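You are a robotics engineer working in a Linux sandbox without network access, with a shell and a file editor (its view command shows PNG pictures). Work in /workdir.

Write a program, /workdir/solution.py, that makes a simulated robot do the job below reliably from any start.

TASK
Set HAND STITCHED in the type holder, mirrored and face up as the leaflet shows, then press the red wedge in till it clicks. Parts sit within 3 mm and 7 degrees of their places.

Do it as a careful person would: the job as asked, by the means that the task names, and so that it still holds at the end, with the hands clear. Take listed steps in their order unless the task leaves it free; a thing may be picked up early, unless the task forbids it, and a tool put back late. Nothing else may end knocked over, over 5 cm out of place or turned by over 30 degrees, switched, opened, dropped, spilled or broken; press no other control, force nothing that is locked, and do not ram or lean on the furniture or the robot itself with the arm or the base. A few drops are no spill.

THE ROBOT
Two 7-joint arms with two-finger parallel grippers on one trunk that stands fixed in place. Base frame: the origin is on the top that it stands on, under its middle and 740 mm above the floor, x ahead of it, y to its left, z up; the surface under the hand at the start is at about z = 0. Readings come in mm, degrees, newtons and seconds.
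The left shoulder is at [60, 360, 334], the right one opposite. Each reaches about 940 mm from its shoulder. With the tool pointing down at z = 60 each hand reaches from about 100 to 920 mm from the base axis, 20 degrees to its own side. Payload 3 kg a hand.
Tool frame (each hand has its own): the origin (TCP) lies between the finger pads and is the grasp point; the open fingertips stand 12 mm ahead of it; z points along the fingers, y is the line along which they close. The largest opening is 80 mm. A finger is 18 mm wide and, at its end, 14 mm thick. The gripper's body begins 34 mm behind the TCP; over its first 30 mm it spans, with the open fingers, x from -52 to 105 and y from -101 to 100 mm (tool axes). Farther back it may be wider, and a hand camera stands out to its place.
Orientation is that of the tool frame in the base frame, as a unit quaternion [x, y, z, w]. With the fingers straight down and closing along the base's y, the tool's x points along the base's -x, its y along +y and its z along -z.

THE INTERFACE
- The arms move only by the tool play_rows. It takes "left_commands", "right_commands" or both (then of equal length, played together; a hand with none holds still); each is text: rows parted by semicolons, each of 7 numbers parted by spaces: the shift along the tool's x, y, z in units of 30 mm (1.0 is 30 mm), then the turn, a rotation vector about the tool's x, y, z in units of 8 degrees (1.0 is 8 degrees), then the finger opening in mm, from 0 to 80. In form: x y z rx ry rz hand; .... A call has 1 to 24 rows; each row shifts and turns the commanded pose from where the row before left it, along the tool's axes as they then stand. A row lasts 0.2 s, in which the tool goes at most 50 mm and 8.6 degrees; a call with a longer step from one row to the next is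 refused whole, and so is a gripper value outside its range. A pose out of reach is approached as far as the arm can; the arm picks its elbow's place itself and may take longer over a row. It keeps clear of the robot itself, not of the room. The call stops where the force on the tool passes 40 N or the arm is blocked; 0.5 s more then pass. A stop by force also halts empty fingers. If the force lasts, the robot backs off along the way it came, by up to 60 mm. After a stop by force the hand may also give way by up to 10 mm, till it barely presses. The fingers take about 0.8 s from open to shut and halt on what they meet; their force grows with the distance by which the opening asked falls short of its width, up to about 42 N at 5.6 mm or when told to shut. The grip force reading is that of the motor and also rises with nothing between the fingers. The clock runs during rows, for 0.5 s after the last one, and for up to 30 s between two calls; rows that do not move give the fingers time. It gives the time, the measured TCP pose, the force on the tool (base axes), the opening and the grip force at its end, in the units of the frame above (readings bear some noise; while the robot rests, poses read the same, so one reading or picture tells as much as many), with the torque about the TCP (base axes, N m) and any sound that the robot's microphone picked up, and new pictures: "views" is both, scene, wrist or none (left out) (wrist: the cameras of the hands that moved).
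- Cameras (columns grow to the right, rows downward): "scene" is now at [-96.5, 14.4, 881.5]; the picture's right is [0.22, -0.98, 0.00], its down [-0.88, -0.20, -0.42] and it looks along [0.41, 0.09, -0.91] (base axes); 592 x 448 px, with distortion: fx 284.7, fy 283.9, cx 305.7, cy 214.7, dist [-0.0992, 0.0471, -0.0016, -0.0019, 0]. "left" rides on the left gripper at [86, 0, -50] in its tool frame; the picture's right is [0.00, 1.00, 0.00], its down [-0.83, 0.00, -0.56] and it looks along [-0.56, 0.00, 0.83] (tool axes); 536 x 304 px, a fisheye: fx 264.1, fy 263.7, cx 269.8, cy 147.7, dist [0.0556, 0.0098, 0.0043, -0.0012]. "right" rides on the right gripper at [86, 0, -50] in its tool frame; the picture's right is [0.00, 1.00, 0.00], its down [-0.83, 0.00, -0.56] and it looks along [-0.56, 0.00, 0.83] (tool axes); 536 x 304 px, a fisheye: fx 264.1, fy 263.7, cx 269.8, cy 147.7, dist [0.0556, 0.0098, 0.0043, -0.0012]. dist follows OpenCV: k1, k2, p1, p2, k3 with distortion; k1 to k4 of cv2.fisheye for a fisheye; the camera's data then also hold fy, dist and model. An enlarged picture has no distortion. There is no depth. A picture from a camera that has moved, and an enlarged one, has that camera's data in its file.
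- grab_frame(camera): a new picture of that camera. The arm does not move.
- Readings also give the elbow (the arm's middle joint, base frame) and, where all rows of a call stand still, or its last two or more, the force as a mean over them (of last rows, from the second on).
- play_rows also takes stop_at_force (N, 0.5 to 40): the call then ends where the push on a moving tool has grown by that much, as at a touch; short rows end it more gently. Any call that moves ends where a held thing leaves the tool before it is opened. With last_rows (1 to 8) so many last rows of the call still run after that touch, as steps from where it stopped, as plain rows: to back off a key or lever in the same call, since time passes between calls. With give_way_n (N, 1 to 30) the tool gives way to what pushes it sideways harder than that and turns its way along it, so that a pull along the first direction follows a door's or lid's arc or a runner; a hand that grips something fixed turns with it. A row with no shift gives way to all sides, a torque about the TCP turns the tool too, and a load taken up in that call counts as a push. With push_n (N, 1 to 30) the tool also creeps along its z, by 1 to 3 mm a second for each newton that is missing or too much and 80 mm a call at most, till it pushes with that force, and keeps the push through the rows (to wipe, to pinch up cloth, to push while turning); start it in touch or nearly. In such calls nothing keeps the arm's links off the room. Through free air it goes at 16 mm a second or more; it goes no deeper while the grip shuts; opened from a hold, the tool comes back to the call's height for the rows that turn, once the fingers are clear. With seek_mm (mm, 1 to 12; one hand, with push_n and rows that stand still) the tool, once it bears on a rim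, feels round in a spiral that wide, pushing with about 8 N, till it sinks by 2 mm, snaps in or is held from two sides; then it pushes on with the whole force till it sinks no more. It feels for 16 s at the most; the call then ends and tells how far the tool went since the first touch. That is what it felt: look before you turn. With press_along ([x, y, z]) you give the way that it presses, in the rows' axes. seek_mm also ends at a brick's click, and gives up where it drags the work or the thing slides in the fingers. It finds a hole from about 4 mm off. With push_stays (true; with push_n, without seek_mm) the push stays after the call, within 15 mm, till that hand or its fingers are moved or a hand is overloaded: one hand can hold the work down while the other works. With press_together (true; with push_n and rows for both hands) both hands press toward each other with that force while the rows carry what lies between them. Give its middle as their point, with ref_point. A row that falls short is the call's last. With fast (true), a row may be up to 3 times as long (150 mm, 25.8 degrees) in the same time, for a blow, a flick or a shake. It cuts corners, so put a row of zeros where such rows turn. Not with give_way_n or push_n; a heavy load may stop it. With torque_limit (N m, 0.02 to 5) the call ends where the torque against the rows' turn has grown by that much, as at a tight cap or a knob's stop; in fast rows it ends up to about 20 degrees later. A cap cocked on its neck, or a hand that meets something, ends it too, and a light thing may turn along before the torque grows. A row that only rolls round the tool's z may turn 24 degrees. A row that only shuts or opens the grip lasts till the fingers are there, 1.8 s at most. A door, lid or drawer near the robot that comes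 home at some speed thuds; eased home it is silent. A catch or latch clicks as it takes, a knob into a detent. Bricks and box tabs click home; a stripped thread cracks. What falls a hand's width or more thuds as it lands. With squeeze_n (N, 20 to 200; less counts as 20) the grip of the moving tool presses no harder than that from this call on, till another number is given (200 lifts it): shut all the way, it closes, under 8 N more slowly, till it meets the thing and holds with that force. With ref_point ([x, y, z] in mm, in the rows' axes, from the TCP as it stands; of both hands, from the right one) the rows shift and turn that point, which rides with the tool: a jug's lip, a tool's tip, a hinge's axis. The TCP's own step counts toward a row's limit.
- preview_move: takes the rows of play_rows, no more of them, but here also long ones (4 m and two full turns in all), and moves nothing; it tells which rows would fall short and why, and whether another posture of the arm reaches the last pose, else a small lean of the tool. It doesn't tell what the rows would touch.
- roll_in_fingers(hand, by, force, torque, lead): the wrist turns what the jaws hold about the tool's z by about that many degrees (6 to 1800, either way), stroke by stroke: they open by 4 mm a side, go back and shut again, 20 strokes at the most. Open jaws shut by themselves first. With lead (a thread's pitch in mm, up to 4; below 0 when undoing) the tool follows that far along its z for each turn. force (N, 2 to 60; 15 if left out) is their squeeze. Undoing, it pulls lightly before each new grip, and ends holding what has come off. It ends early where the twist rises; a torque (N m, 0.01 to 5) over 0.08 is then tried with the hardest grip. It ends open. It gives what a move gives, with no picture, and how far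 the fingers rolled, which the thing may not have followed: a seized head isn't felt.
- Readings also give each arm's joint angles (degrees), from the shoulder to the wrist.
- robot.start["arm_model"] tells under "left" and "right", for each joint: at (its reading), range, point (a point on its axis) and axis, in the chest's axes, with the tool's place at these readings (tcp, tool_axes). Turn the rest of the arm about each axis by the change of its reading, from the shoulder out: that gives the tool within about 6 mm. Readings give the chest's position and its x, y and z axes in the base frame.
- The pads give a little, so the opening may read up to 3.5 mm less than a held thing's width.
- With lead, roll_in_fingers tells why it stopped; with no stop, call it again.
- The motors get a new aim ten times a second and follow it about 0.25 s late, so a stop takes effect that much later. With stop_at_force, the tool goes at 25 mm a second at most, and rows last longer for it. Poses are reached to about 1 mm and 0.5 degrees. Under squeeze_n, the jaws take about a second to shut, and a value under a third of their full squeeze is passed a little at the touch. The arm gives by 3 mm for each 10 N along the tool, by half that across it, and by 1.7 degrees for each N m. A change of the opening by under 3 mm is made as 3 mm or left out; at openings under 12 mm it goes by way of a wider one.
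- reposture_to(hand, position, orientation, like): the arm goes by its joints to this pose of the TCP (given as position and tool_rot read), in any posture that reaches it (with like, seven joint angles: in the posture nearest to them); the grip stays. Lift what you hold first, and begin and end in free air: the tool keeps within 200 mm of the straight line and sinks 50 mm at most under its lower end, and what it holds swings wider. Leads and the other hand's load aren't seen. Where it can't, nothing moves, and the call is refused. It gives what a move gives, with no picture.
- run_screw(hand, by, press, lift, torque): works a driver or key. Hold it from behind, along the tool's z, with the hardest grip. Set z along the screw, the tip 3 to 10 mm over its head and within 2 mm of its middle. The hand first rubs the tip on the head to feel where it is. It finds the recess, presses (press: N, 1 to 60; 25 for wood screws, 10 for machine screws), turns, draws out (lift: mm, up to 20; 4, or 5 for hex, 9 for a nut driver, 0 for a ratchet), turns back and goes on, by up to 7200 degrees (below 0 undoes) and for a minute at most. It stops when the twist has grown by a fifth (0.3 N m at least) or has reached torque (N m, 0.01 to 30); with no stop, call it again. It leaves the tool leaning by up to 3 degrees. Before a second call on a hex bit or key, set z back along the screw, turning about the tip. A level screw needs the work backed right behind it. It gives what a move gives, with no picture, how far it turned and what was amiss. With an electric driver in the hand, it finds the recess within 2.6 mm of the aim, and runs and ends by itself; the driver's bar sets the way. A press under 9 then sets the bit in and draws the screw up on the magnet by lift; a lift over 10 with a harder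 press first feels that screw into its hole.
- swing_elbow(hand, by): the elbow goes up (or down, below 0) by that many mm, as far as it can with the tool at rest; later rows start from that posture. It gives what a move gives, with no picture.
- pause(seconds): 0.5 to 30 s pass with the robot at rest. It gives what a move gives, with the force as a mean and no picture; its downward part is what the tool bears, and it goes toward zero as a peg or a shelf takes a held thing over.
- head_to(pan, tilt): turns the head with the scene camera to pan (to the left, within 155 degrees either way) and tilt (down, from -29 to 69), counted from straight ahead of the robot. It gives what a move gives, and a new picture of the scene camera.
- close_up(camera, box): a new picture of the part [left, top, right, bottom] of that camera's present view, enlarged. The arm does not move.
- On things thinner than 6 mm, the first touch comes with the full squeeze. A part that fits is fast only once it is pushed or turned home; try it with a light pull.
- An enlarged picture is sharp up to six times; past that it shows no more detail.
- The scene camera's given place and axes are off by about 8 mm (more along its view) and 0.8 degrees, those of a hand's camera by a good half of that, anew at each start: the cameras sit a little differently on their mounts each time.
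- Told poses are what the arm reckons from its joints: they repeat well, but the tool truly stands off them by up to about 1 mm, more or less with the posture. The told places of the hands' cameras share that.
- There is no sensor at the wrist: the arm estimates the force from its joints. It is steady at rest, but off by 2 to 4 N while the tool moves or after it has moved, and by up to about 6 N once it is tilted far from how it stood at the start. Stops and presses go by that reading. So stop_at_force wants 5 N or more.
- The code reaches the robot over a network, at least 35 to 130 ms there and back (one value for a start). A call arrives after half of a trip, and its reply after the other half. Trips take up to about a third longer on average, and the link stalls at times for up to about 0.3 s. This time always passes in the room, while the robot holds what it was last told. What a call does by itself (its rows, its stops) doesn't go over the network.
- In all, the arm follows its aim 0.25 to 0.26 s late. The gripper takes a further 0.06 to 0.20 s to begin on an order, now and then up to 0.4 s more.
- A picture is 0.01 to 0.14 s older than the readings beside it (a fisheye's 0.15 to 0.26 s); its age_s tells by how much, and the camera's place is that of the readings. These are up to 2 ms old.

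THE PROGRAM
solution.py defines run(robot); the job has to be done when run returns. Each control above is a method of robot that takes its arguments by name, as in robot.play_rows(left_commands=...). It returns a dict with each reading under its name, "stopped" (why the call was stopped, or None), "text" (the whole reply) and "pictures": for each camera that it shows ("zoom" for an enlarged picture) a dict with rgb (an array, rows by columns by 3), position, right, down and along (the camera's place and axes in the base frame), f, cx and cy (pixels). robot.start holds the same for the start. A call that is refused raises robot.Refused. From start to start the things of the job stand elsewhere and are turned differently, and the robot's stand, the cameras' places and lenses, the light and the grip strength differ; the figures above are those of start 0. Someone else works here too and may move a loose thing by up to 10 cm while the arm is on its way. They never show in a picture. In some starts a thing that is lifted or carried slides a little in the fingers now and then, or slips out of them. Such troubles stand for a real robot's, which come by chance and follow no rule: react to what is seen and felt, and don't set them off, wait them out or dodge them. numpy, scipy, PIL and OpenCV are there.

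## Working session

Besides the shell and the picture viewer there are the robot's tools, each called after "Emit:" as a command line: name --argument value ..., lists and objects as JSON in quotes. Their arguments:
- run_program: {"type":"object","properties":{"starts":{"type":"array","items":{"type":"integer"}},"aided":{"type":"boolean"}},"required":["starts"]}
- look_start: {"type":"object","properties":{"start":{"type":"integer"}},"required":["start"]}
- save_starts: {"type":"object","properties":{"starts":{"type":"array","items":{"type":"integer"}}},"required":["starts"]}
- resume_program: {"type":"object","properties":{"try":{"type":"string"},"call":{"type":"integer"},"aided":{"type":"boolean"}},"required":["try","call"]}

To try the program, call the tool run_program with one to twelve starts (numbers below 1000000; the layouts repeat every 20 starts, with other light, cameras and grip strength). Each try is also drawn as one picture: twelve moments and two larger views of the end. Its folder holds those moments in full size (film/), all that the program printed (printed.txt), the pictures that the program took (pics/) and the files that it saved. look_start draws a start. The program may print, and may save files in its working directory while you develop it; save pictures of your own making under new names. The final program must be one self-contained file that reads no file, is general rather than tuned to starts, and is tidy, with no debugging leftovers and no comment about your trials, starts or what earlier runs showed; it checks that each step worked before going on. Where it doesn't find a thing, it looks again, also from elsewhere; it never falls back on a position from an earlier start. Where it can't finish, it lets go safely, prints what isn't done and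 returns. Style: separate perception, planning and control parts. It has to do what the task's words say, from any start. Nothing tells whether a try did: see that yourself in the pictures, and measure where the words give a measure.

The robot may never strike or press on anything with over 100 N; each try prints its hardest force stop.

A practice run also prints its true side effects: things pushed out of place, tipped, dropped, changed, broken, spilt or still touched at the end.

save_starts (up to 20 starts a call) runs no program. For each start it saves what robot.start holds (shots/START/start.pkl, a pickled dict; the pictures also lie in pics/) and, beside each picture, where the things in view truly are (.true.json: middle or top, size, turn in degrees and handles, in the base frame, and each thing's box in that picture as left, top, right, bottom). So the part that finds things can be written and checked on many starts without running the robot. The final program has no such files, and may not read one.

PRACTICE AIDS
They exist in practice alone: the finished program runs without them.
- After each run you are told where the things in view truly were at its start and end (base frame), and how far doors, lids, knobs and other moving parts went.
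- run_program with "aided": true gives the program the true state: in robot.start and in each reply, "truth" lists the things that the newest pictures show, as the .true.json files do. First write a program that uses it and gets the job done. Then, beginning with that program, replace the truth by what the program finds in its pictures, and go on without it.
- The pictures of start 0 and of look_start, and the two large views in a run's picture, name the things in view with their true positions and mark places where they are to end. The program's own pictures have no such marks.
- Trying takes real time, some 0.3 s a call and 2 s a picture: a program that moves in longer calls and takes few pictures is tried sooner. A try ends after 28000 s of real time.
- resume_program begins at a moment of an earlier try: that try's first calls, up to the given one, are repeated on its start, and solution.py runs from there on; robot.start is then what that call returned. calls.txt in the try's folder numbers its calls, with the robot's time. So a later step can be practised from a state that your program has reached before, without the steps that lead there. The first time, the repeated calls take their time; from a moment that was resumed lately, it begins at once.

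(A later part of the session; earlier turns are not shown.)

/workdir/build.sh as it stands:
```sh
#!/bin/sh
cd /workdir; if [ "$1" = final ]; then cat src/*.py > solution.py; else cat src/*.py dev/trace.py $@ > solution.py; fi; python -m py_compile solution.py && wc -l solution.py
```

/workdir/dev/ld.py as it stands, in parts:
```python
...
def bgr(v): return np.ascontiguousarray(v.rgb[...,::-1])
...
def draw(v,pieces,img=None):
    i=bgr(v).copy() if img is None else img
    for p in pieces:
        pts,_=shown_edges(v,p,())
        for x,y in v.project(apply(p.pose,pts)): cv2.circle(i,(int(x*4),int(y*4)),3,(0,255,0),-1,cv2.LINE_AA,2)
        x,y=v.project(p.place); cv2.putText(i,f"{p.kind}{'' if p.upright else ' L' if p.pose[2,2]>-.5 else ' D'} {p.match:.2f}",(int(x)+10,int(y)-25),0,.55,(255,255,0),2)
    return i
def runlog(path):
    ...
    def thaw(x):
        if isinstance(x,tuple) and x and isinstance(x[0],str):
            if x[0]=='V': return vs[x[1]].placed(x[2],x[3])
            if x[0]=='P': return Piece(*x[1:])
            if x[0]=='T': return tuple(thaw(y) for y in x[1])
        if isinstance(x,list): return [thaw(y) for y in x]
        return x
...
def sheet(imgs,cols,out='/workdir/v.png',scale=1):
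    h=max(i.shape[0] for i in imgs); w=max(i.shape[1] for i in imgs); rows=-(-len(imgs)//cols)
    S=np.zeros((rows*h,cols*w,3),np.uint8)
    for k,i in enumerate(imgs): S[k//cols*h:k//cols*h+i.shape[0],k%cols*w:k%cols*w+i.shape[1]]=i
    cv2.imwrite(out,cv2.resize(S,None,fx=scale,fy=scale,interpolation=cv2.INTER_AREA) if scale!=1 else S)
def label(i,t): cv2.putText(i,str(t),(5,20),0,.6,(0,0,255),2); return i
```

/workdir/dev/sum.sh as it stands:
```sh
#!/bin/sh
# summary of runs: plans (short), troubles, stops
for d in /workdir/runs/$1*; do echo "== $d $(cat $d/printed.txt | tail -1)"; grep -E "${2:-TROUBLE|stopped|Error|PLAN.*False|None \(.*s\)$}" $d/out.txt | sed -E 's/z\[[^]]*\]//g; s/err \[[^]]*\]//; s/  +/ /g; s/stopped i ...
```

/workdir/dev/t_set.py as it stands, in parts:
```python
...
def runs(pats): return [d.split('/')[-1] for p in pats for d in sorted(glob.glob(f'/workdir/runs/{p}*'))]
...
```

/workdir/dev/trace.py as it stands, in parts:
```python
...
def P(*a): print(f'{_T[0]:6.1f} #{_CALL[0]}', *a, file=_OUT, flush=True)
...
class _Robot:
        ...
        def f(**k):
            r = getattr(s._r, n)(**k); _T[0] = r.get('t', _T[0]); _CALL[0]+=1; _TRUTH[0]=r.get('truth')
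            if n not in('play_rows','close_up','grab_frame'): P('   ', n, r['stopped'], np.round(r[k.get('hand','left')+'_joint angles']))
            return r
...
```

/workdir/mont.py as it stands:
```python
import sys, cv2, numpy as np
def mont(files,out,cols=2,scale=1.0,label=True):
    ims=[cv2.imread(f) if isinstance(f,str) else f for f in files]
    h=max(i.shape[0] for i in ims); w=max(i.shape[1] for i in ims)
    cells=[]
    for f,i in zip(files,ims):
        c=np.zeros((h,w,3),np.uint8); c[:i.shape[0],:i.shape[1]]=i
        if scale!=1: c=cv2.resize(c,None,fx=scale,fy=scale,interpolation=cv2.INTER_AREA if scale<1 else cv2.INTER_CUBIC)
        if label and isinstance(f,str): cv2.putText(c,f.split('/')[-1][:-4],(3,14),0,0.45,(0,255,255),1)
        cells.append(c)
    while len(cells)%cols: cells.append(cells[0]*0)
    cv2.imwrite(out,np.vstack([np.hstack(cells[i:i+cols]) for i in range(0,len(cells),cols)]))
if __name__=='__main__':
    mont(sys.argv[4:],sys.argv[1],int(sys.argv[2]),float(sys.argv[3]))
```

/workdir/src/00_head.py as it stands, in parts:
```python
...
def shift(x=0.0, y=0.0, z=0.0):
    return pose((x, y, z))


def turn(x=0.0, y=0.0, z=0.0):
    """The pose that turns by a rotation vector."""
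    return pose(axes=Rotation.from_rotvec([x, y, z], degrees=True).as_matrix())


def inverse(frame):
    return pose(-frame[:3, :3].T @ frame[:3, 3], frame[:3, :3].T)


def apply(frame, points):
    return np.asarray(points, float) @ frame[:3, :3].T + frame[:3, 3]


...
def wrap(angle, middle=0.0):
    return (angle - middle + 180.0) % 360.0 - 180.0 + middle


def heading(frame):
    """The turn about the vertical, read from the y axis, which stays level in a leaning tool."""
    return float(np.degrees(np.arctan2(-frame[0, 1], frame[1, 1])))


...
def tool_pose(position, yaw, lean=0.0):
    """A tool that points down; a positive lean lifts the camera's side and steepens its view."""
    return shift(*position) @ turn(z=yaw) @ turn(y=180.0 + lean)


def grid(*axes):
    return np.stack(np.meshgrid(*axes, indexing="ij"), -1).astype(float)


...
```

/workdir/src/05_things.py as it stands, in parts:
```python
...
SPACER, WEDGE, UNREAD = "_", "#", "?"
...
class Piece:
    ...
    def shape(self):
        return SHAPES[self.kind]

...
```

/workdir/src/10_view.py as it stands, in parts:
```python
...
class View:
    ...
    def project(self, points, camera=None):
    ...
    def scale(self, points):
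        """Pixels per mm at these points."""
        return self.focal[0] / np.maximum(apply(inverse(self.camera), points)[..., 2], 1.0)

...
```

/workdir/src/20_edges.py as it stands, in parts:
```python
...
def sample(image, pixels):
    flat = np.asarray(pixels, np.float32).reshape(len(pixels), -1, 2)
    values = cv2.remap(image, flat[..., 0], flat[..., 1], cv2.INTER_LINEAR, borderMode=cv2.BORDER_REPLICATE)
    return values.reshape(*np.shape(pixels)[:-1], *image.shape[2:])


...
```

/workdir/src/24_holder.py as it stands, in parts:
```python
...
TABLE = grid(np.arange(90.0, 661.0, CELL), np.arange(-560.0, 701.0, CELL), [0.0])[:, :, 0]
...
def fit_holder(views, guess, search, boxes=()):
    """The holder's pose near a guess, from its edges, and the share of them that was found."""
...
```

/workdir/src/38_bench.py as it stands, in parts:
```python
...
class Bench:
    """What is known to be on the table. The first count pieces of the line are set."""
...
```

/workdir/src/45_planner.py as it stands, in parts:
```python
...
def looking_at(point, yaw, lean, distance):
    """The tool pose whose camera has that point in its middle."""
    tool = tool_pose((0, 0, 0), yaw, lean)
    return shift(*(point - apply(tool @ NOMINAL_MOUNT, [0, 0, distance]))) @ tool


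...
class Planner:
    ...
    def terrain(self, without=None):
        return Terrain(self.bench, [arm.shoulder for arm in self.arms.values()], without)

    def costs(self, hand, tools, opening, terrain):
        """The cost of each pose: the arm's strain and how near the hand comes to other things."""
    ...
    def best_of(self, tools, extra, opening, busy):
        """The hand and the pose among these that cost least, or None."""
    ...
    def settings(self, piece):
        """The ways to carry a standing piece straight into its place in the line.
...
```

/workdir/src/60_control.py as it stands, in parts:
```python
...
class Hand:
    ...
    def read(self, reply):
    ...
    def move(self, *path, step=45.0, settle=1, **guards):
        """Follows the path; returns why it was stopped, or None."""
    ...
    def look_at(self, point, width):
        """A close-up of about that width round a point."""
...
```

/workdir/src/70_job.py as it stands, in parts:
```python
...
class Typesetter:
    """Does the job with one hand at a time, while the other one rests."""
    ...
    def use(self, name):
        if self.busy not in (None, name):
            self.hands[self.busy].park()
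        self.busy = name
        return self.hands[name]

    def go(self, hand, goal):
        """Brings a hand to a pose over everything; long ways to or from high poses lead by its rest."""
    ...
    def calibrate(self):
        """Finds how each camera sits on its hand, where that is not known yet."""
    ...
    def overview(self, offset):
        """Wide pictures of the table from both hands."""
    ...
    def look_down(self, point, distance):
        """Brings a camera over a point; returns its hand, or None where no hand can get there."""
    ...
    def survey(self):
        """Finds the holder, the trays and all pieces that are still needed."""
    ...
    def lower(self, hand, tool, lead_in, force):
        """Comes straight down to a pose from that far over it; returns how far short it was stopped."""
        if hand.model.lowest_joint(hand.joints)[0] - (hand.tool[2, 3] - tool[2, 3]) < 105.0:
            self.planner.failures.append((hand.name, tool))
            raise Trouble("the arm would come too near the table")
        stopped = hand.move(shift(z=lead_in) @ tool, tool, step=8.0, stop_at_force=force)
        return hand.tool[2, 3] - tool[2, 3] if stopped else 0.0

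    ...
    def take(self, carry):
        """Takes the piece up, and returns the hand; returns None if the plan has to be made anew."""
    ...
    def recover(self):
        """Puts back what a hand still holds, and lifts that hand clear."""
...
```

View /workdir/runs/019_start105/film.png

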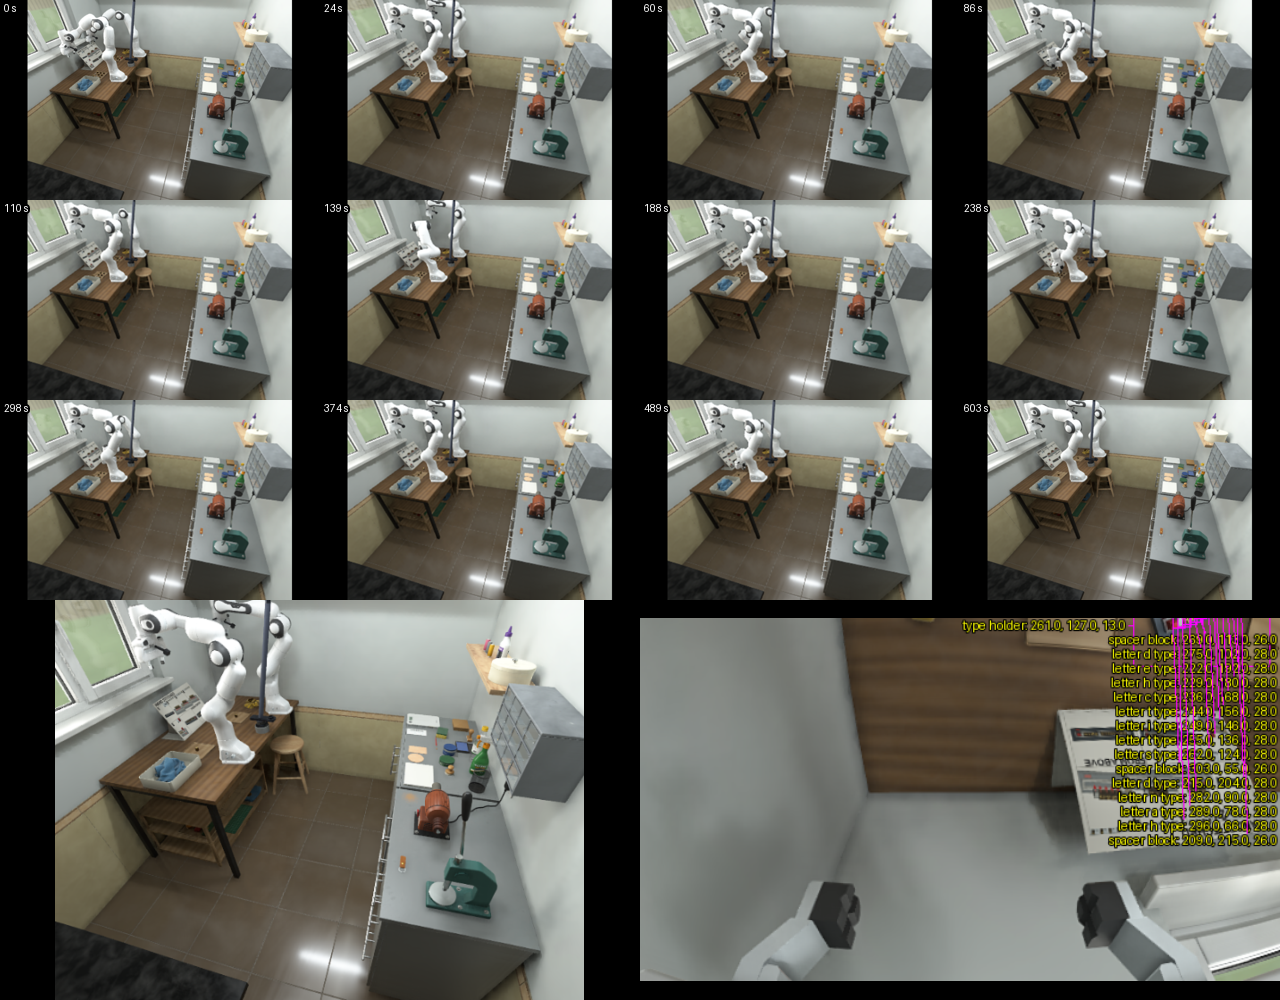

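```bash
cd /workdir && cat > dev/final.py <<'E'
# python dev/final.py RUN... : the last two views of each try, straightened to the holder
exec(open('/workdir/dev/t_set.py').read().split("if __name__")[0])
ims=[]
for run in runs(sys.argv[1:]):
    L,V=runlog(run); n,a,r=[c for c in L if c[0]=='fit_holder' and len(c[1][0])==2][-1]
    pts=grid(np.arange(24,-24,-.25),np.arange(-130,130,.25),[38.])[:,:,0][...,[1,0,2]]
    w=apply(r[0],pts); half=pts.shape[1]//2
    ims.append(label(np.hstack([sample(bgr(v),v.project(w[:,s])) for v,s in zip(a[0],(slice(half),slice(half,None)))]),run[4:]))
sheet(ims,2 if len(ims)>4 else 1,scale=.75 if len(ims)>4 else 1)
E
python dev/final.py 019; cp v.png v2.png; grep -E "^ *(22[3-9]|230|231|232)\." runs/019_start108/out.txt | sed -E 's/z\[[^]]*\]//g; s/  +/ /g' | cut -c1-250;  grep -E "find_again|find_pieces.*\?" runs/019_start101/out.txt | tail -18 | sed -E 's/  +/ /g; s/<[^?][^>]*>,? ?//g' | cut -c1-250
```

```text
 223.5 #144 move right [[239.8 296.4 26.5] h179.9 l-0.0] 2 9.0 err [ 0.1 -0.2 -0.7 -0.1 0.2 0.1] F [1. 1.1 1.6] gap 24.0 q [ 54 52 24 92 -29 42 -88] 
 225.3 #145 move right 0 err [0. 0. 0. 0. 0. 0.] F [1.3 0.9 1.7] gap 13.2 q [ 54 52 24 92 -29 42 -88] 
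 226.5 #146 move right [[239.8 296.4 58.5] h179.9 l-0.0] 1 err [-0.2 -0.1 -0.4 -0.1 0.2 0.1] F [-0.8 0.4 -0.6] gap 13.2 q [ 52 48 26 94 -28 44 -89] 
 228.3 #147 move right [[330. 140. 54.3] h150.2 l-0.0] 3 err [ 0.4 0.2 0.6 0.1 -0.1 0.1] F [0.4 0.4 0.3] gap 13.2 q [ 40 32 20 122 -22 29 -74] 
 230.4 #148 move right [[330. 140. 21.8] h150.2 l-0.0] 2 6.0 err [-1. -0.5 -2. 0.2 -0.1 0. ] F [0.4 0.4 4.4] gap 12.8 q [ 42 37 18 120 -24 26 -72] stopped in row 6 (right hand): the force on the tool passed its limit at 40 N (the readings are from af
 232.0 #149 move right 0 err [0. 0. 0. 0. 0. 0.] F [0.8 1.2 1.9] gap 22.0 q [ 42 37 18 120 -24 26 -72] 
 225.2 #147 find_again v41 => (0.0s)
 259.3 #164 find_again v43 => (0.0s)
 323.9 #205 find_pieces v53 => (<? [287.1 239.9 8. ] h174.7 z[-0. 10. 0.] m0.86>, ) (1.5s)
 335.1 #210 find_again v54 <? [287.1 239.9 8. ] h174.7 z[-0. 10. 0.] m0.86> => (0.2s)
 391.9 #249 find_pieces v64 => (<? [287.1 240.8 8. ] h174.7 z[-0. 10. 0.] m0.96>, ) (1.3s)
 402.6 #254 find_again v65 <? [287.1 240.8 8. ] h174.7 z[-0. 10. 0.] m0.96> => (0.2s)
 459.6 #293 find_pieces v75 => (<? [287.1 241. 8. ] h174.5 z[-0. 10. 0.] m0.96>, ) (1.2s)
 470.2 #298 find_again v76 <? [287.1 241. 8. ] h174.5 z[-0. 10. 0.] m0.96> => (0.2s)
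 527.5 #337 find_pieces v86 => (<? [286.8 240.8 8. ] h174.6 z[-0. 10. 0.] m0.95>) (1.6s)
 539.1 #342 find_again v87 <? [286.8 240.8 8. ] h174.6 z[-0. 10. 0.] m0.95> => (0.2s)
 596.7 #381 find_pieces v97 => (<? [287.2 241.1 8. ] h174.7 z[-0. 10. 0.] m0.96>) (1.6s)
 609.1 #386 find_again v98 <? [287.2 241.1 8. ] h174.7 z[-0. 10. 0.] m0.96> => <? [286.8 240.5 8. ] h174.7 z[-0. 10. 0.] m0.88> (0.2s)
 675.8 #429 find_pieces v108 => (<? [288.2 239.6 8. ] h-5.1 z[-0. 10. 0.] m0.94>, ) (1.8s)
 686.9 #434 find_again v109 <? [288.2 239.6 8. ] h-5.1 z[-0. 10. 0.] m0.94> => (0.2s)
 746.8 #475 find_pieces v120 => (<? [288.1 239.5 8. ] h174.7 z[-0. 10. 0.] m0.87>, ) (2.4s)
 758.9 #480 find_again v121 <? [288.1 239.5 8. ] h174.7 z[-0. 10. 0.] m0.87> => (0.2s)
 814.3 #519 find_pieces v131 => (<? [287.7 239.9 8. ] h174.5 z[-0. 10. 0.] m0.96>, ) (2.2s)
 826.7 #524 find_again v132 <? [287.7 239.9 8. ] h174.5 z[-0. 10. 0.] m0.96> => <? [288.3 239.8 8. ] h174.7 z[-0. 10. 0.] m0.94> (0.2s)
```

View /workdir/v2.png

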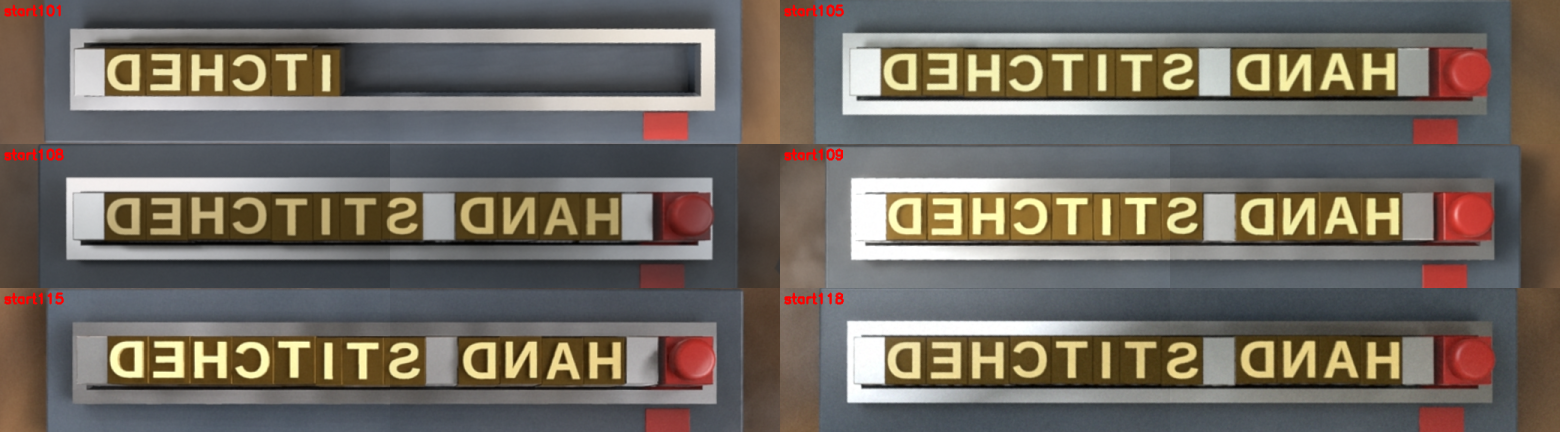

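```bash
cd /workdir && grep -E "find_again" runs/019_start101/out.txt | tail -8 | sed -E 's/  +/ /g; s/.*=>//' | cut -c1-250; grep -E "^ *(61[0-6])\." runs/019_start101/out.txt | sed -E 's/z\[[^]]*\]//g; s/  +/ /g' | cut -c1-200; python - <<'E'
exec(open('/workdir/dev/ld.py').read())
L,V=runlog('019_start101')
ims=[]
for n,a,r in L:
    if n=='find_again' and a[0].n in (54,65,98,109,121,132): ims.append(label(draw(a[0],[a[1]]),a[0].n))
sheet(ims,3,scale=.8)
E
```

```text
 <L [286. 244.1 10.8] h127.7 z[ 0. 0. 10.] m0.23> (0.2s)
 <L [285.9 244.3 10.7] h127.7 z[ 0. 0. 10.] m0.20> (0.2s)
 <L [286.3 243.9 10.8] h127.1 z[ 0. 0. 10.] m0.25> (0.2s)
 <L [285.5 244.4 10.8] h127.5 z[ 0. 0. 10.] m0.24> (0.2s)
 <? [286.8 240.5 8. ] h174.7 z[-0. 10. 0.] m0.88> (0.2s)
 <L [283.9 237. 10.8] h-139.9 z[ 0. 0. 10.] m0.11> (0.2s)
 <L [286.9 242.4 10.8] h127.6 z[ 0. 0. 10.] m0.23> (0.2s)
 <? [288.3 239.8 8. ] h174.7 z[-0. 10. 0.] m0.94> (0.2s)
 612.1 #387 move right [[286.8 240.5 16. ] h-140.3 l-0.0] 2 9.0 err [-0.1 0.6 -0.6 0.1 -0.1 0.1] F [-2.2 -2. 1.1] gap 30.4 q [ 66 44 3 104 -3 32 -148] 
 613.9 #388 move right 0 err [0. 0. 0. 0. 0. 0.] F [-2.4 -1.9 1.2] gap 22.5 q [ 66 44 3 104 -3 32 -148] 
 615.4 #389 move right 0 err [0. 0. 0. 0. 0. 0.] F [-2.3 -2. 1.1] gap 32.5 q [ 66 44 3 104 -3 32 -148] 
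 616.8 #390 move right [[286.8 240.5 64. ] h-140.3 l-0.0] 1 err [-0.4 0.7 -0.3 0.1 -0.1 0.1] F [-2.7 -2.3 0.5] gap 32.5 q [ 66 38 4 106 -4 36 -148] 
 616.8 #390 TROUBLE a type is not square in the fingers
```

View /workdir/v.png

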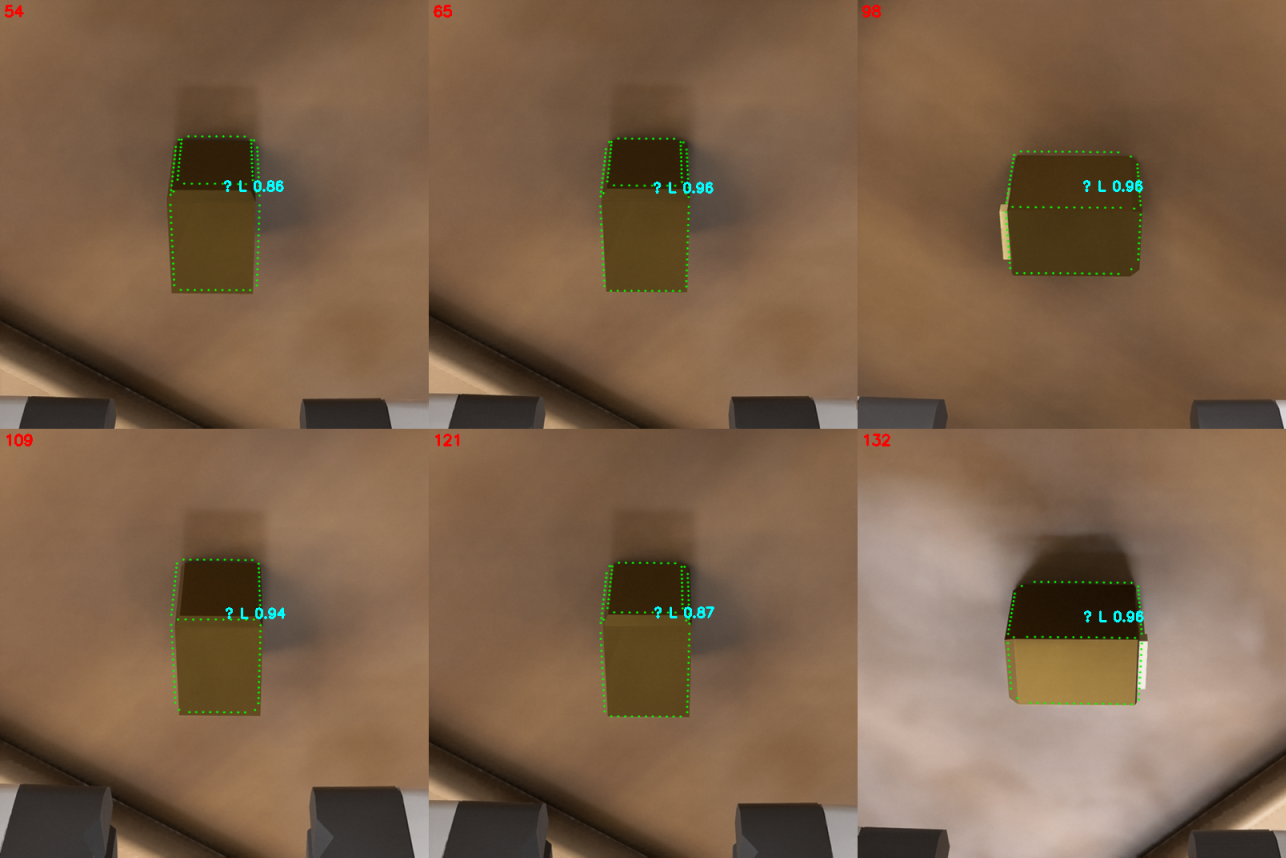

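```bash
cd /workdir && for f in runs/01[789]*/out.txt; do grep -B2 -A1 "slipped" $f | grep move | sed -E 's/z\[[^]]*\]//g; s/  +/ /g; s/ F .*gap/ gap/; s/ q \[.*\]//' | cut -c1-130; done; grep -h "heard\|thud" runs/019*/out.txt | grep -v snap | head -3; grep -A12 "a spacer is not where" runs/019_start118/out.txt | head -3 | cut -c1-200; grep -B2 "a spacer is not where" runs/019_start118/out.txt | cut -c1-200;  sh dev/sum.sh 019_start118 "PLAN (9|14)" 200; sh dev/sum.sh 019_start108 "PLAN 1[12]" 200
```

```text
 319.5 #172 move left 0 err [0. 0. 0. 0. 0. 0.] gap 15.0 
 320.7 #173 move left [[ 327.9 -222.4 60. ] h-60.7 l-0.0] 1 err [ 0.3 -0.6 0. -0.1 0.1 0.1] gap 15.0 
 322.3 #174 move left [[279.4 -7.5 75.1] h-0.9 l-0.0] 5 err [ -25. -103.2 7.5 0.5 -0.2 28.8] gap 0.0 exc 
 271.3 #166 move right 0 err [0. 0. 0. 0. 0. 0.] gap 13.1 
 272.5 #167 move right [[233. 312.6 58.5] h-176.0 l-0.0] 1 err [-0. 0.6 -1. 0.1 -0.1 0. ] gap 13.1 
 273.7 #168 move right [[310. 160. 54.4] h-176.0 l-0.0] 3 err [ -6.2 -14.6 -1.4 0.2 0. -0.1] gap 0.0 exc 
 339.6 #208 move right 0 err [0. 0. 0. 0. 0. 0.] gap 15.0 
 340.8 #209 move right [[273.5 243.2 60. ] h93.6 l-0.0] 1 err [-0.3 0.4 -0.9 -0.1 0.1 0.2] gap 15.0 
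 343.6 #210 move right [[279.3 -7.6 75.8] h179.3 l-0.0] 5 err [ -1.2 -36.2 2. 0. 0.1 12.4] gap 0.0 exc 
 90.5 #61 move right [[354.5 275.4 28. ] h94.0 l-0.0] 2 9.0 err [ 0.1 0.4 -1.1 0.2 0.1 0.1] gap 24.1 
 92.0 #62 move right 0 err [0. 0. 0. 0. 0. 0.] gap 15.1 
 93.2 #63 move right [[354.5 275.4 60. ] h94.0 l-0.0] 1 err [ 0.2 0.2 -0.7 -0.2 -0.1 0.1] gap 0.0 exc 
 418.1 #267 move left [[ 254.5 -194.8 26.5] h-96.0 l-0.0] 2 9.0 err [ 0.2 0.4 -0.4 0.1 -0.1 0.2] gap 18.4 
 419.7 #268 move left 0 err [0. 0. 0. 0. 0. 0.] gap 8.5 
 420.7 #269 move left [[ 254.5 -194.8 58.5] h-96.0 l-0.0] 1 err [ 0.1 0.2 0. 0.1 -0.1 0.2] gap 0.0 exc 
 262.0 #165 move right [[307.4 218.1 23. ] h-150.2 l-0.0] 2 9.0 err [ 0.2 0.5 -0.1 -0.1 -0.1 -0.3] gap 25.4 
 263.6 #166 move right 0 err [0. 0. 0. 0. 0. 0.] gap 15.1 
 264.8 #167 move right [[307.4 218.1 55. ] h-150.2 l-0.0] 1 err [ 0.1 -0.3 -0.6 -0.1 -0.1 -0.3] gap 0.0 exc 
 384.3 #238 move right 0 err [0. 0. 0. 0. 0. 0.] gap 15.2 
 385.5 #239 move right [[240. 250.1 60. ] h93.0 l-0.0] 1 err [ 0.4 -0.9 -0.2 -0.1 0.2 0.3] gap 15.2 
 387.7 #240 move right [[346.8 -11.5 75.6] h14.9 l-0.0] 5 err [ 8.6 72.4 3. -0.3 -0.3 -20.4] gap 0.0 exc 
 283.7 #194 TROUBLE a spacer is not where it was
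 284.6 #195     move left [[ 318.  -374.2   76.1] h168.4 l0.0] 1  err [-0.1  0.1 -0.2  0.   0.1 -0.1] F [0.1 0.5 0.9] gap 24.3 q [  60   64   19   58  -20   61 -113]  
 285.4 #196     move left [[ 318.  -374.2   76.2] h168.5 l0.1] 1  err [-0.1  0.  -0.   0.   0.1 -0.1] F [0.  0.6 0.8] gap 24.3 q [  60   64   19   58  -20   61 -113]  
 283.7 #193     move left [[ 318.  -374.1   76. ] h168.4 l-0.0] 5  err [ 0.2  0.2 -0.3  0.   0.1 -0.1] F [0.2 0.  0.7] gap 24.3 q [  60   64   19   58  -20   61 -113]  
 283.7 #194    find_again v51 <_ [ 322.1 -374.9   15. ] h168.4 z[ 0.  0. 10.] m0.79> => None (0.1s)
 283.7 #194 TROUBLE a spacer is not where it was
== /workdir/runs/019_start118 The line is set and the wedge has clicked in.
 281.0 #192 PLAN 9 Carry(0.71 left <_ [ 322.1 -374.9 15. ] h168.4 m0.79> [[ 318. -374.1 28. ] h168.4 l-0.0] -> [[333.5 -95.7 39. ] h-132.8 l-0.0] True) (0.1s)
 330.0 #227 PLAN 9 Carry(0.42 left <_ [ 323. -286.8 15. ] h170.5 m0.74> [[ 327.2 -287.5 28. ] h-9.5 l-0.0] -> [[334.3 -93.9 39. ] h-132.8 l-0.0] True) (0.1s)
 474.7 #318 PLAN 14 Carry(1.59 left <_ [337.2 169.7 15. ] h166.6 m0.85> [[341.3 168.7 28. ] h-13.4 l-0.0] -> [[ 289.4 -143.7 39. ] h-132.5 l-0.0] True) (0.1s)
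== /workdir/runs/019_start108 The line is set and the wedge has clicked in.
 376.1 #234 PLAN 11 Carry(0.47 right <N [240.7 247.2 15.8] h92.7 m0.87> [[240.6 249.9 28. ] h92.7 l-0.0] -> [[342.6 -12.6 39. ] h14.9 l-0.0] True) (0.1s)
 437.0 #277 PLAN 11 Carry(0.56 right <N [297.2 102.7 10.8] h40.9 m0.92> [[299.2 104.5 23. ] h40.9 l-0.0] -> [[340.4 -12.7 39. ] h14.8 l-0.0] True) (0.1s)
 462.4 #293 PLAN 12 Carry(0.47 right <A [290.5 247.5 15.8] h-83.7 m0.88> [[290.8 244.9 28. ] h96.3 l-0.0] -> [[354.1 -9.7 39. ] h-165.1 l-0.0] True) (0.1s)
```

```bash
cd /workdir && cat > dev/drops.py <<'E'

# ---- dev: drop pieces on awkward places and photograph them ----
def _drops(robot):
    s = Typesetter(robot); s.calibrate(); s.survey(); b = s.bench
    rng = np.random.default_rng(int(abs(b.holder[0, 3]) * 1000) % 9973)
    def guarded(f):
        try: return f()
        except Trouble: s.recover()
    for _ in range(4): guarded(s.set_next)
    spots = [apply(b.holder, [x, rng.uniform(-30, 30) if x > -70 else rng.uniform(-16, 16), 0]) for x in (-85, -45, -5, 35, 75, 112)]
    for tray in b.trays:
        side = min((tray @ turn(z=a) for a in range(0, 360, 90)), key=lambda t: np.linalg.norm(apply(t, [90, 0, 0]) - b.holder[:3, 3]))
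        spots.append(apply(side, [87 + rng.uniform(-6, 6), rng.choice([-25, 25]), 0]))
    rng.shuffle(spots); done = []
    order = sorted(b.loose, key=lambda p: rng.uniform() - 0.5 * (p.kind == SPACER))
    for piece in order:
        if not spots: break
        ways = sorted((c for c in s.planner.settings(piece) if c.cost < 3), key=cost_of) if piece.upright else []
        if not ways: continue
        hand = guarded(lambda: s.take(ways[0]))
        if not hand: continue
        spot = spots.pop()
        tools = [tool_pose((*spot[:2], 75), y + rng.uniform(0, 30)) for y in range(0, 360, 30)]
        c = s.planner.costs(hand.name, tools, 30, s.planner.terrain()) + rng.uniform(0, 1, 12)
        def drop():
            s.go(hand, tools[c.argmin()]); hand.held = None; hand.opening = 26
            hand.move(shift(*rng.uniform(-20, 20, 2)) @ hand.aim, settle=3)
        guarded(drop); done.append((piece.kind, spot)); P('DROP', piece.kind, spot)
    s.overview(np.zeros(3))
    hand = s.look_down(b.holder[:3, 3], 300.0)
    views = [hand.look_at(apply(b.holder, [x, 0, 25]), 160.0) for x in (-60, 60)]
    b.holder, _ = fit_holder(views, b.holder, 8.0)
    names = lambda k: {'_': 'spacer block', '#': 'locking wedge'}.get(k, f'letter {k.lower()} type')
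    sets = []
    for kind, spot in done:
        point = np.array([*spot[:2], 25.0]); vs = []
        hand = s.look_down(point, 260.0); vs.append(hand.look_at(point, 180.0))
        tr = [t for t in _TRUTH[0] if t['name'] == names(kind)]
        t = min(tr, key=lambda t: np.linalg.norm(np.array(t['centre']) - point)) if tr else None
        if t is None or np.linalg.norm(np.array(t['centre']) - point) > 90: continue
        point = np.array(t['centre']); first = None
        for _ in range(3):
            tools = [looking_at(point, y, 0.0, 170.0) for y in range(0, 360, 15)]
            extra = np.array([sum(3.0 * (abs(wrap(heading(tl) - heading(v.tool))) < 80) for v in vs[1:]) for tl in tools], float)
            ch = s.planner.best_of(tools, extra, 80, s.busy)
            if ch:
                def see():
                    h = s.use(ch[0]); h.opening = 80; s.go(h, ch[1]); vs.append(h.look_at(point, 80.0))
                guarded(see)
        sets.append((kind, t, [v.n for v in vs]))
    _LOG.append(('drops', [b.holder, b.trays, b.count], sets))
_run = _drops
E
./build.sh dev/drops.py
```

```text
1954 solution.py
```

Emit:
run_program --starts '[102,106,110,113]' --aided true

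```text
start 102: the program ran to its end; ended at 436 s after 277 calls; force stops 0; side effects: none; picture: runs/020_start102/film.png
truly, at the start (base frame, mm): type holder middle [278.0, 81.0, 13.0], turned -174.0 degrees; spacer block middle [295.0, -268.0, 15.0], turned -86.0 degrees; letter d type middle [243.0, 345.0, 17.0], turned -97.0 degrees; letter e type middle [345.0, -267.0, 17.0], turned -89.0 degrees; letter h type middle [245.0, -269.0, 17.0], turned 93.0 degrees; letter c type middle [344.0, -217.0, 17.0], turned -84.0 degrees; letter t type middle [292.0, -168.0, 17.0], turned -94.0 degrees; letter i type middle [349.0, -186.0, 17.0], turned -122.0 degrees; letter s type middle [242.0, -169.0, 17.0], turned -86.0 degrees; spacer block middle [292.0, 337.0, 15.0], turned -93.0 degrees; letter d type middle [327.0, 231.0, 17.0], turned -95.0 degrees; letter a type middle [277.0, 239.0, 17.0], turned -93.0 degrees; letter h type middle [342.0, 330.0, 17.0], turned -93.0 degrees; spacer block middle [334.0, 280.0, 15.0], turned -10.0 degrees; locking wedge middle [244.0, -219.0, 19.0], turned 86.0 degrees; type leaflet middle [584.0, 30.0, 133.0], turned -97.0 degrees
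truly, at the end (base frame, mm): type holder middle [278.0, 81.0, 13.0], turned -174.0 degrees; spacer block middle [312.0, 39.0, 6.0], turned 101.0 degrees; letter d type middle [243.0, 345.0, 17.0], turned -97.0 degrees; letter e type middle [353.0, 89.0, 28.0], turned -173.0 degrees; letter h type middle [245.0, -269.0, 17.0], turned 93.0 degrees; letter c type middle [379.0, 159.0, 7.0], turned -122.0 degrees; letter t type middle [292.0, -168.0, 17.0], turned -94.0 degrees; letter i type middle [282.0, 156.0, 8.0], turned -12.0 degrees; letter t type middle [235.0, 296.0, 17.0], turned -99.0 degrees; letter s type middle [258.0, -159.0, 12.0], turned -35.0 degrees; spacer block middle [118.0, 64.0, 6.0], turned 125.0 degrees; letter d type middle [367.0, 91.0, 28.0], turned -173.0 degrees; letter n type middle [228.0, 246.0, 17.0], turned 84.0 degrees; letter a type middle [277.0, 239.0, 17.0], turned -93.0 degrees; letter h type middle [339.0, 88.0, 28.0], turned 7.0 degrees; spacer block middle [379.0, 93.0, 26.0], turned 6.0 degrees

start 106: the program ran to its end; ended at 434 s after 276 calls; force stops 0; side effects: none; picture: runs/020_start106/film.png
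truly, at the start (base frame, mm): type holder middle [255.0, 30.0, 13.0], turned -134.0 degrees; spacer block middle [295.0, -255.0, 15.0], turned -87.0 degrees; letter e type middle [357.0, -274.0, 17.0], turned -6.0 degrees; letter c type middle [328.0, -190.0, 17.0], turned -40.0 degrees; letter t type middle [295.0, -155.0, 17.0], turned -95.0 degrees; letter i type middle [357.0, -193.0, 17.0], turned 3.0 degrees; spacer block middle [291.0, 367.0, 15.0], turned -79.0 degrees; letter d type middle [350.0, 273.0, 17.0], turned -81.0 degrees; letter a type middle [301.0, 268.0, 17.0], turned -79.0 degrees; letter h type middle [341.0, 372.0, 17.0], turned -79.0 degrees; spacer block middle [346.0, 322.0, 15.0], turned 4.0 degrees; type leaflet middle [582.0, 99.0, 133.0], turned -96.0 degrees; letter l type middle [295.0, -205.0, 17.0], turned -86.0 degrees; letter p type middle [296.0, 318.0, 17.0], turned -89.0 degrees; second type case middle [295.0, -205.0, 5.0], turned -90.0 degrees; first type case middle [296.0, 318.0, 5.0], turned -84.0 degrees
truly, at the end (base frame, mm): type holder middle [255.0, 30.0, 13.0], turned -134.0 degrees; spacer block middle [247.0, -95.0, 10.0], turned -101.0 degrees; letter d type middle [241.0, 362.0, 17.0], turned -83.0 degrees; letter e type middle [307.0, 84.0, 28.0], turned -134.0 degrees; letter h type middle [298.0, 74.0, 28.0], turned 46.0 degrees; letter c type middle [192.0, 36.0, 8.0], turned 89.0 degrees; letter t type middle [228.0, -67.0, 8.0], turned 105.0 degrees; letter i type middle [357.0, -193.0, 17.0], turned 3.0 degrees; letter t type middle [246.0, 313.0, 17.0], turned -85.0 degrees; letter s type middle [245.0, -155.0, 17.0], turned -88.0 degrees; spacer block middle [326.0, 103.0, 26.0], turned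 -134.0 degrees; letter d type middle [317.0, 94.0, 28.0], turned -134.0 degrees; letter n type middle [251.0, 263.0, 17.0], turned 98.0 degrees; letter a type middle [274.0, 52.0, 27.0], turned 135.0 degrees; letter h type middle [253.0, 25.0, 29.0], turned -44.0 degrees; spacer block middle [345.0, 322.0, 15.0], turned 4.0 degrees

start 110: the program ran to its end; ended at 453 s after 281 calls; force stops 0; side effects: none; picture: runs/020_start110/film.png
truly, at the start (base frame, mm): type holder middle [310.0, 42.0, 13.0], turned -177.0 degrees; spacer block middle [286.0, -239.0, 15.0], turned -167.0 degrees; letter d type middle [244.0, 360.0, 17.0], turned -89.0 degrees; letter e type middle [310.0, -277.0, 17.0], turned -115.0 degrees; letter h type middle [245.0, -255.0, 17.0], turned 92.0 degrees; letter c type middle [331.0, -194.0, 17.0], turned -159.0 degrees; letter t type middle [295.0, -155.0, 17.0], turned -95.0 degrees; letter i type middle [345.0, -155.0, 17.0], turned -96.0 degrees; letter t type middle [244.0, 310.0, 17.0], turned -91.0 degrees; letter s type middle [245.0, -155.0, 17.0], turned -88.0 degrees; spacer block middle [294.0, 360.0, 15.0], turned -85.0 degrees; letter d type middle [343.0, 259.0, 17.0], turned -87.0 degrees; letter n type middle [243.0, 260.0, 17.0], turned 92.0 degrees; letter a type middle [293.0, 260.0, 17.0], turned -85.0 degrees; letter h type middle [344.0, 359.0, 17.0], turned -85.0 degrees; spacer block middle [344.0, 309.0, 15.0], turned -2.0 degrees
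truly, at the end (base frame, mm): type holder middle [310.0, 42.0, 13.0], turned -177.0 degrees; spacer block middle [318.0, -116.0, 20.0], turned -12.0 degrees; letter d type middle [244.0, 360.0, 17.0], turned -89.0 degrees; letter e type middle [385.0, 46.0, 28.0], turned -177.0 degrees; letter h type middle [371.0, 45.0, 28.0], turned 3.0 degrees; letter c type middle [331.0, -194.0, 17.0], turned -159.0 degrees; letter t type middle [207.0, 89.0, 8.0], turned 45.0 degrees; letter i type middle [385.0, 120.0, 8.0], turned -1.0 degrees; letter t type middle [244.0, 310.0, 17.0], turned -91.0 degrees; letter s type middle [245.0, -154.0, 17.0], turned -88.0 degrees; spacer block middle [152.0, 23.0, 6.0], turned 114.0 degrees; letter d type middle [399.0, 47.0, 28.0], turned -177.0 degrees; letter n type middle [271.0, 122.0, 12.0], turned 82.0 degrees; letter a type middle [293.0, 260.0, 17.0], turned -85.0 degrees; letter h type middle [344.0, 359.0, 17.0], turned -85.0 degrees; spacer block middle [412.0, 48.0, 26.0], turned 3.0 degrees

start 113: the program ran to its end; ended at 494 s after 288 calls; force stops 0; side effects: none; picture: runs/020_start113/film.png
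truly, at the start (base frame, mm): type holder middle [312.0, 76.0, 13.0], turned 53.0 degrees; spacer block middle [308.0, -272.0, 15.0], turned 151.0 degrees; letter d type middle [238.0, 361.0, 17.0], turned -87.0 degrees; letter e type middle [345.0, -255.0, 17.0], turned -90.0 degrees; letter h type middle [245.0, -255.0, 17.0], turned 92.0 degrees; letter c type middle [345.0, -205.0, 17.0], turned -86.0 degrees; letter t type middle [295.0, -155.0, 17.0], turned -95.0 degrees; letter i type middle [345.0, -155.0, 17.0], turned -96.0 degrees; letter t type middle [239.0, 311.0, 17.0], turned -89.0 degrees; letter s type middle [253.0, -173.0, 17.0], turned -62.0 degrees; spacer block middle [288.0, 362.0, 15.0], turned -83.0 degrees; letter d type middle [341.0, 263.0, 17.0], turned -85.0 degrees; letter n type middle [241.0, 261.0, 17.0], turned 94.0 degrees; letter a type middle [291.0, 262.0, 17.0], turned -83.0 degrees; letter h type middle [338.0, 363.0, 17.0], turned -83.0 degrees; spacer block middle [339.0, 313.0, 15.0], turned 0.0 degrees
truly, at the end (base frame, mm): type holder middle [312.0, 76.0, 13.0], turned 53.0 degrees; spacer block middle [194.0, 39.0, 8.0], turned 75.0 degrees; letter d type middle [238.0, 361.0, 17.0], turned -87.0 degrees; letter e type middle [267.0, 16.0, 28.0], turned 53.0 degrees; letter h type middle [276.0, 27.0, 28.0], turned 53.0 degrees; letter c type middle [368.0, 172.0, 37.0], turned -48.0 degrees; letter t type middle [281.0, 104.0, 12.0], turned -180.0 degrees; letter i type middle [345.0, -155.0, 17.0], turned -96.0 degrees; letter t type middle [239.0, 311.0, 17.0], turned -89.0 degrees; letter s type middle [253.0, -173.0, 17.0], turned -62.0 degrees; spacer block middle [261.0, -138.0, 11.0], turned -72.0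 degrees; letter d type middle [259.0, 4.0, 28.0], turned 53.0 degrees; letter n type middle [327.0, 181.0, 7.0], turned -99.0 degrees; letter a type middle [288.0, 43.0, 24.0], turned -36.0 degrees; letter h type middle [385.0, 102.0, 7.0], turned 59.0 degrees; spacer block middle [251.0, -6.0, 26.0], turned -127.0 degrees
```

```bash
cd /workdir && ./build.sh && cat > dev/dropset.py <<'E'
exec(open('/workdir/dev/t_set.py').read().split("if __name__")[0])
def dropset(pats):
    out=[]
    for run in runs(pats):
        L,V=runlog(run)
        for n,a,r in L:
            if n=='drops':
                for kind,t,ns in r: out.append((run,Bench(a[0],a[1],np.zeros(TABLE.shape[:2],np.float32),[],a[2]),kind,t,[V[i] for i in ns]))
    return out
def crop(v,p,mm,px=200,img=None):
    c=v.project(np.array(p,float)); s=v.scale(np.array(p,float))
    return cv2.resize(cv2.getRectSubPix(bgr(v) if img is None else img,(int(mm*s),int(mm*s)),tuple(map(float,c))),(px,px),interpolation=cv2.INTER_AREA)
if __name__=='__main__':
    ims=[]
    for k,(run,b,kind,t,vs) in enumerate(dropset(sys.argv[1:])):
        loc=apply(inverse(b.holder),t['centre']); print(k,run,kind,t['centre'],t['tilt'],'holder',loc.round(),len(vs))
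        ims+=[label(crop(v,t['centre'],60),f'{k}{kind}') for v in (vs+vs)[:2]]
    sheet(ims,8)
E
python dev/dropset.py 020
```

```text
1902 solution.pyTraceback (most recent call last):
  File "/workdir/dev/dropset.py", line 15, in <module>
    for k,(run,b,kind,t,vs) in enumerate(dropset(sys.argv[1:])):
                                         ~~~~~~~^^^^^^^^^^^^^^
  File "/workdir/dev/dropset.py", line 8, in dropset
    for kind,t,ns in r: out.append((run,Bench(a[0],a[1],np.zeros(TABLE.shape[:2],np.float32),[],a[2]),kind,t,[V[i] for i in ns]))
        ^^^^^^^^^
ValueError: too many values to unpack (expected 3)
```

View /workdir/v.png

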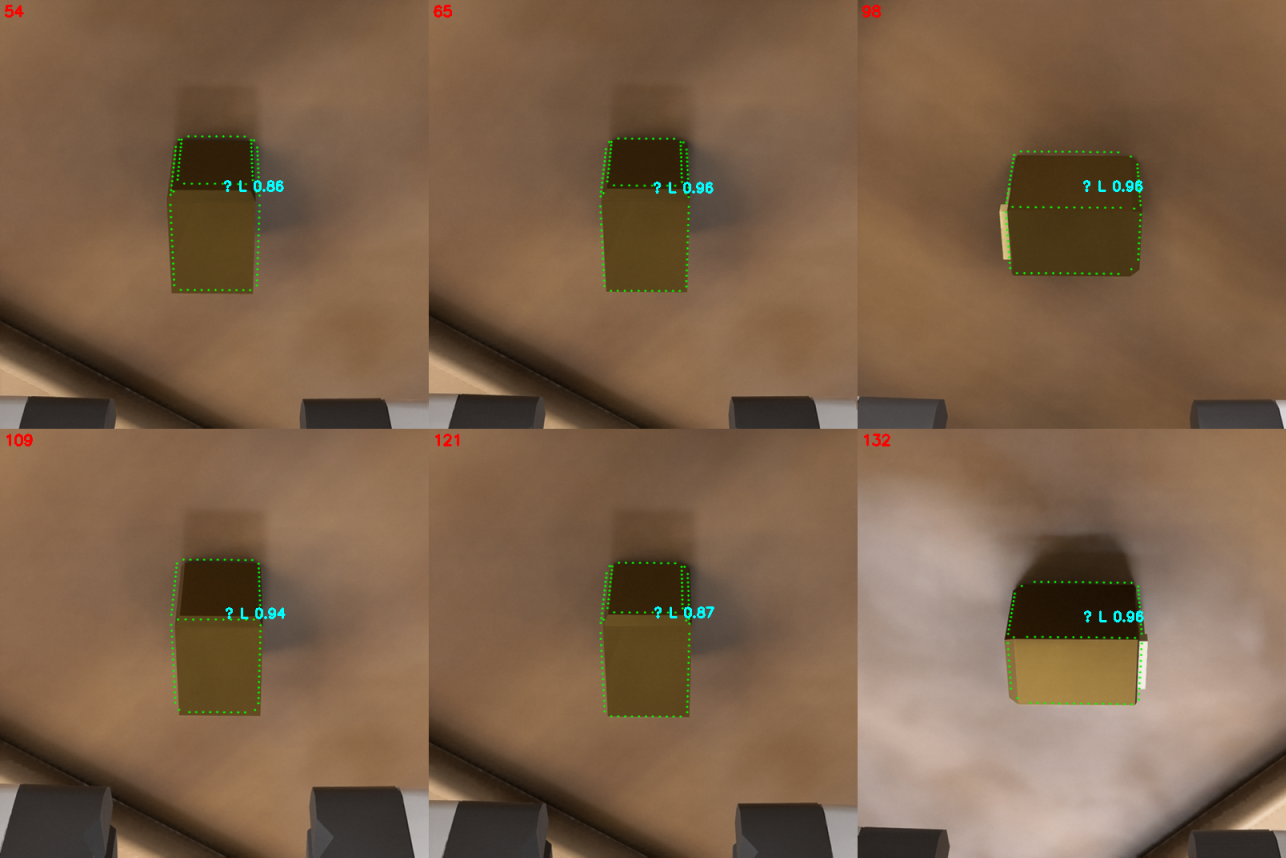

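```bash
cd /workdir && sed -i "s/if x\[0\]=='T': return/if x[0]=='T' and len(x)==2: return/" dev/ld.py && python dev/dropset.py 020
```

```text
0 020_start102 _ [118.0, 64.0, 6.0] 90 holder [161.  -1.   6.] 4
1 020_start102 C [379.0, 159.0, 7.0] 90 holder [-109.  -66.    7.] 4
2 020_start102 S [258.0, -159.0, 12.0] 90 holder [ 47. 236.  12.] 4
3 020_start102 _ [312.0, 39.0, 6.0] 90 holder [-29.  46.   6.] 4
4 020_start102 I [282.0, 156.0, 8.0] 90 holder [-12. -74.   8.] 4
5 020_start106 _ [247.0, -95.0, 10.0] 180 holder [96. 80. 10.] 4
6 020_start106 H [253.0, 25.0, 29.0] 54 holder [ 6.  1. 29.] 4
7 020_start106 C [192.0, 36.0, 8.0] 90 holder [ 40. -50.   8.] 4
8 020_start106 T [228.0, -67.0, 8.0] 90 holder [89. 47.  8.] 4
9 020_start106 A [274.0, 52.0, 27.0] 90 holder [-28.  -3.  27.] 4
10 020_start110 _ [318.0, -116.0, 20.0] 0 holder [  2. 158.  20.] 4
11 020_start110 _ [152.0, 23.0, 6.0] 90 holder [159.  10.   6.] 4
12 020_start110 I [385.0, 120.0, 8.0] 90 holder [-79. -73.   8.] 4
13 020_start110 N [271.0, 122.0, 12.0] 0 holder [ 35. -82.  12.] 4
14 020_start110 T [207.0, 89.0, 8.0] 90 holder [101. -53.   8.] 4
15 020_start113 _ [261.0, -138.0, 11.0] 90 holder [-201.  -87.   11.] 4
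16 020_start113 _ [251.0, -6.0, 26.0] 0 holder [-101.   -0.   26.] 4
17 020_start113 C [368.0, 172.0, 37.0] 0 holder [112.  12.  37.] 4
18 020_start113 A [288.0, 43.0, 24.0] 90 holder [-40.  -1.  24.] 4
19 020_start113 N [327.0, 181.0, 7.0] 90 holder [94. 50.  7.] 4
20 020_start113 H [385.0, 102.0, 7.0] 90 holder [ 66. -43.   7.] 4
21 020_start113 T [281.0, 104.0, 12.0] 0 holder [ 5. 41. 12.] 4
```

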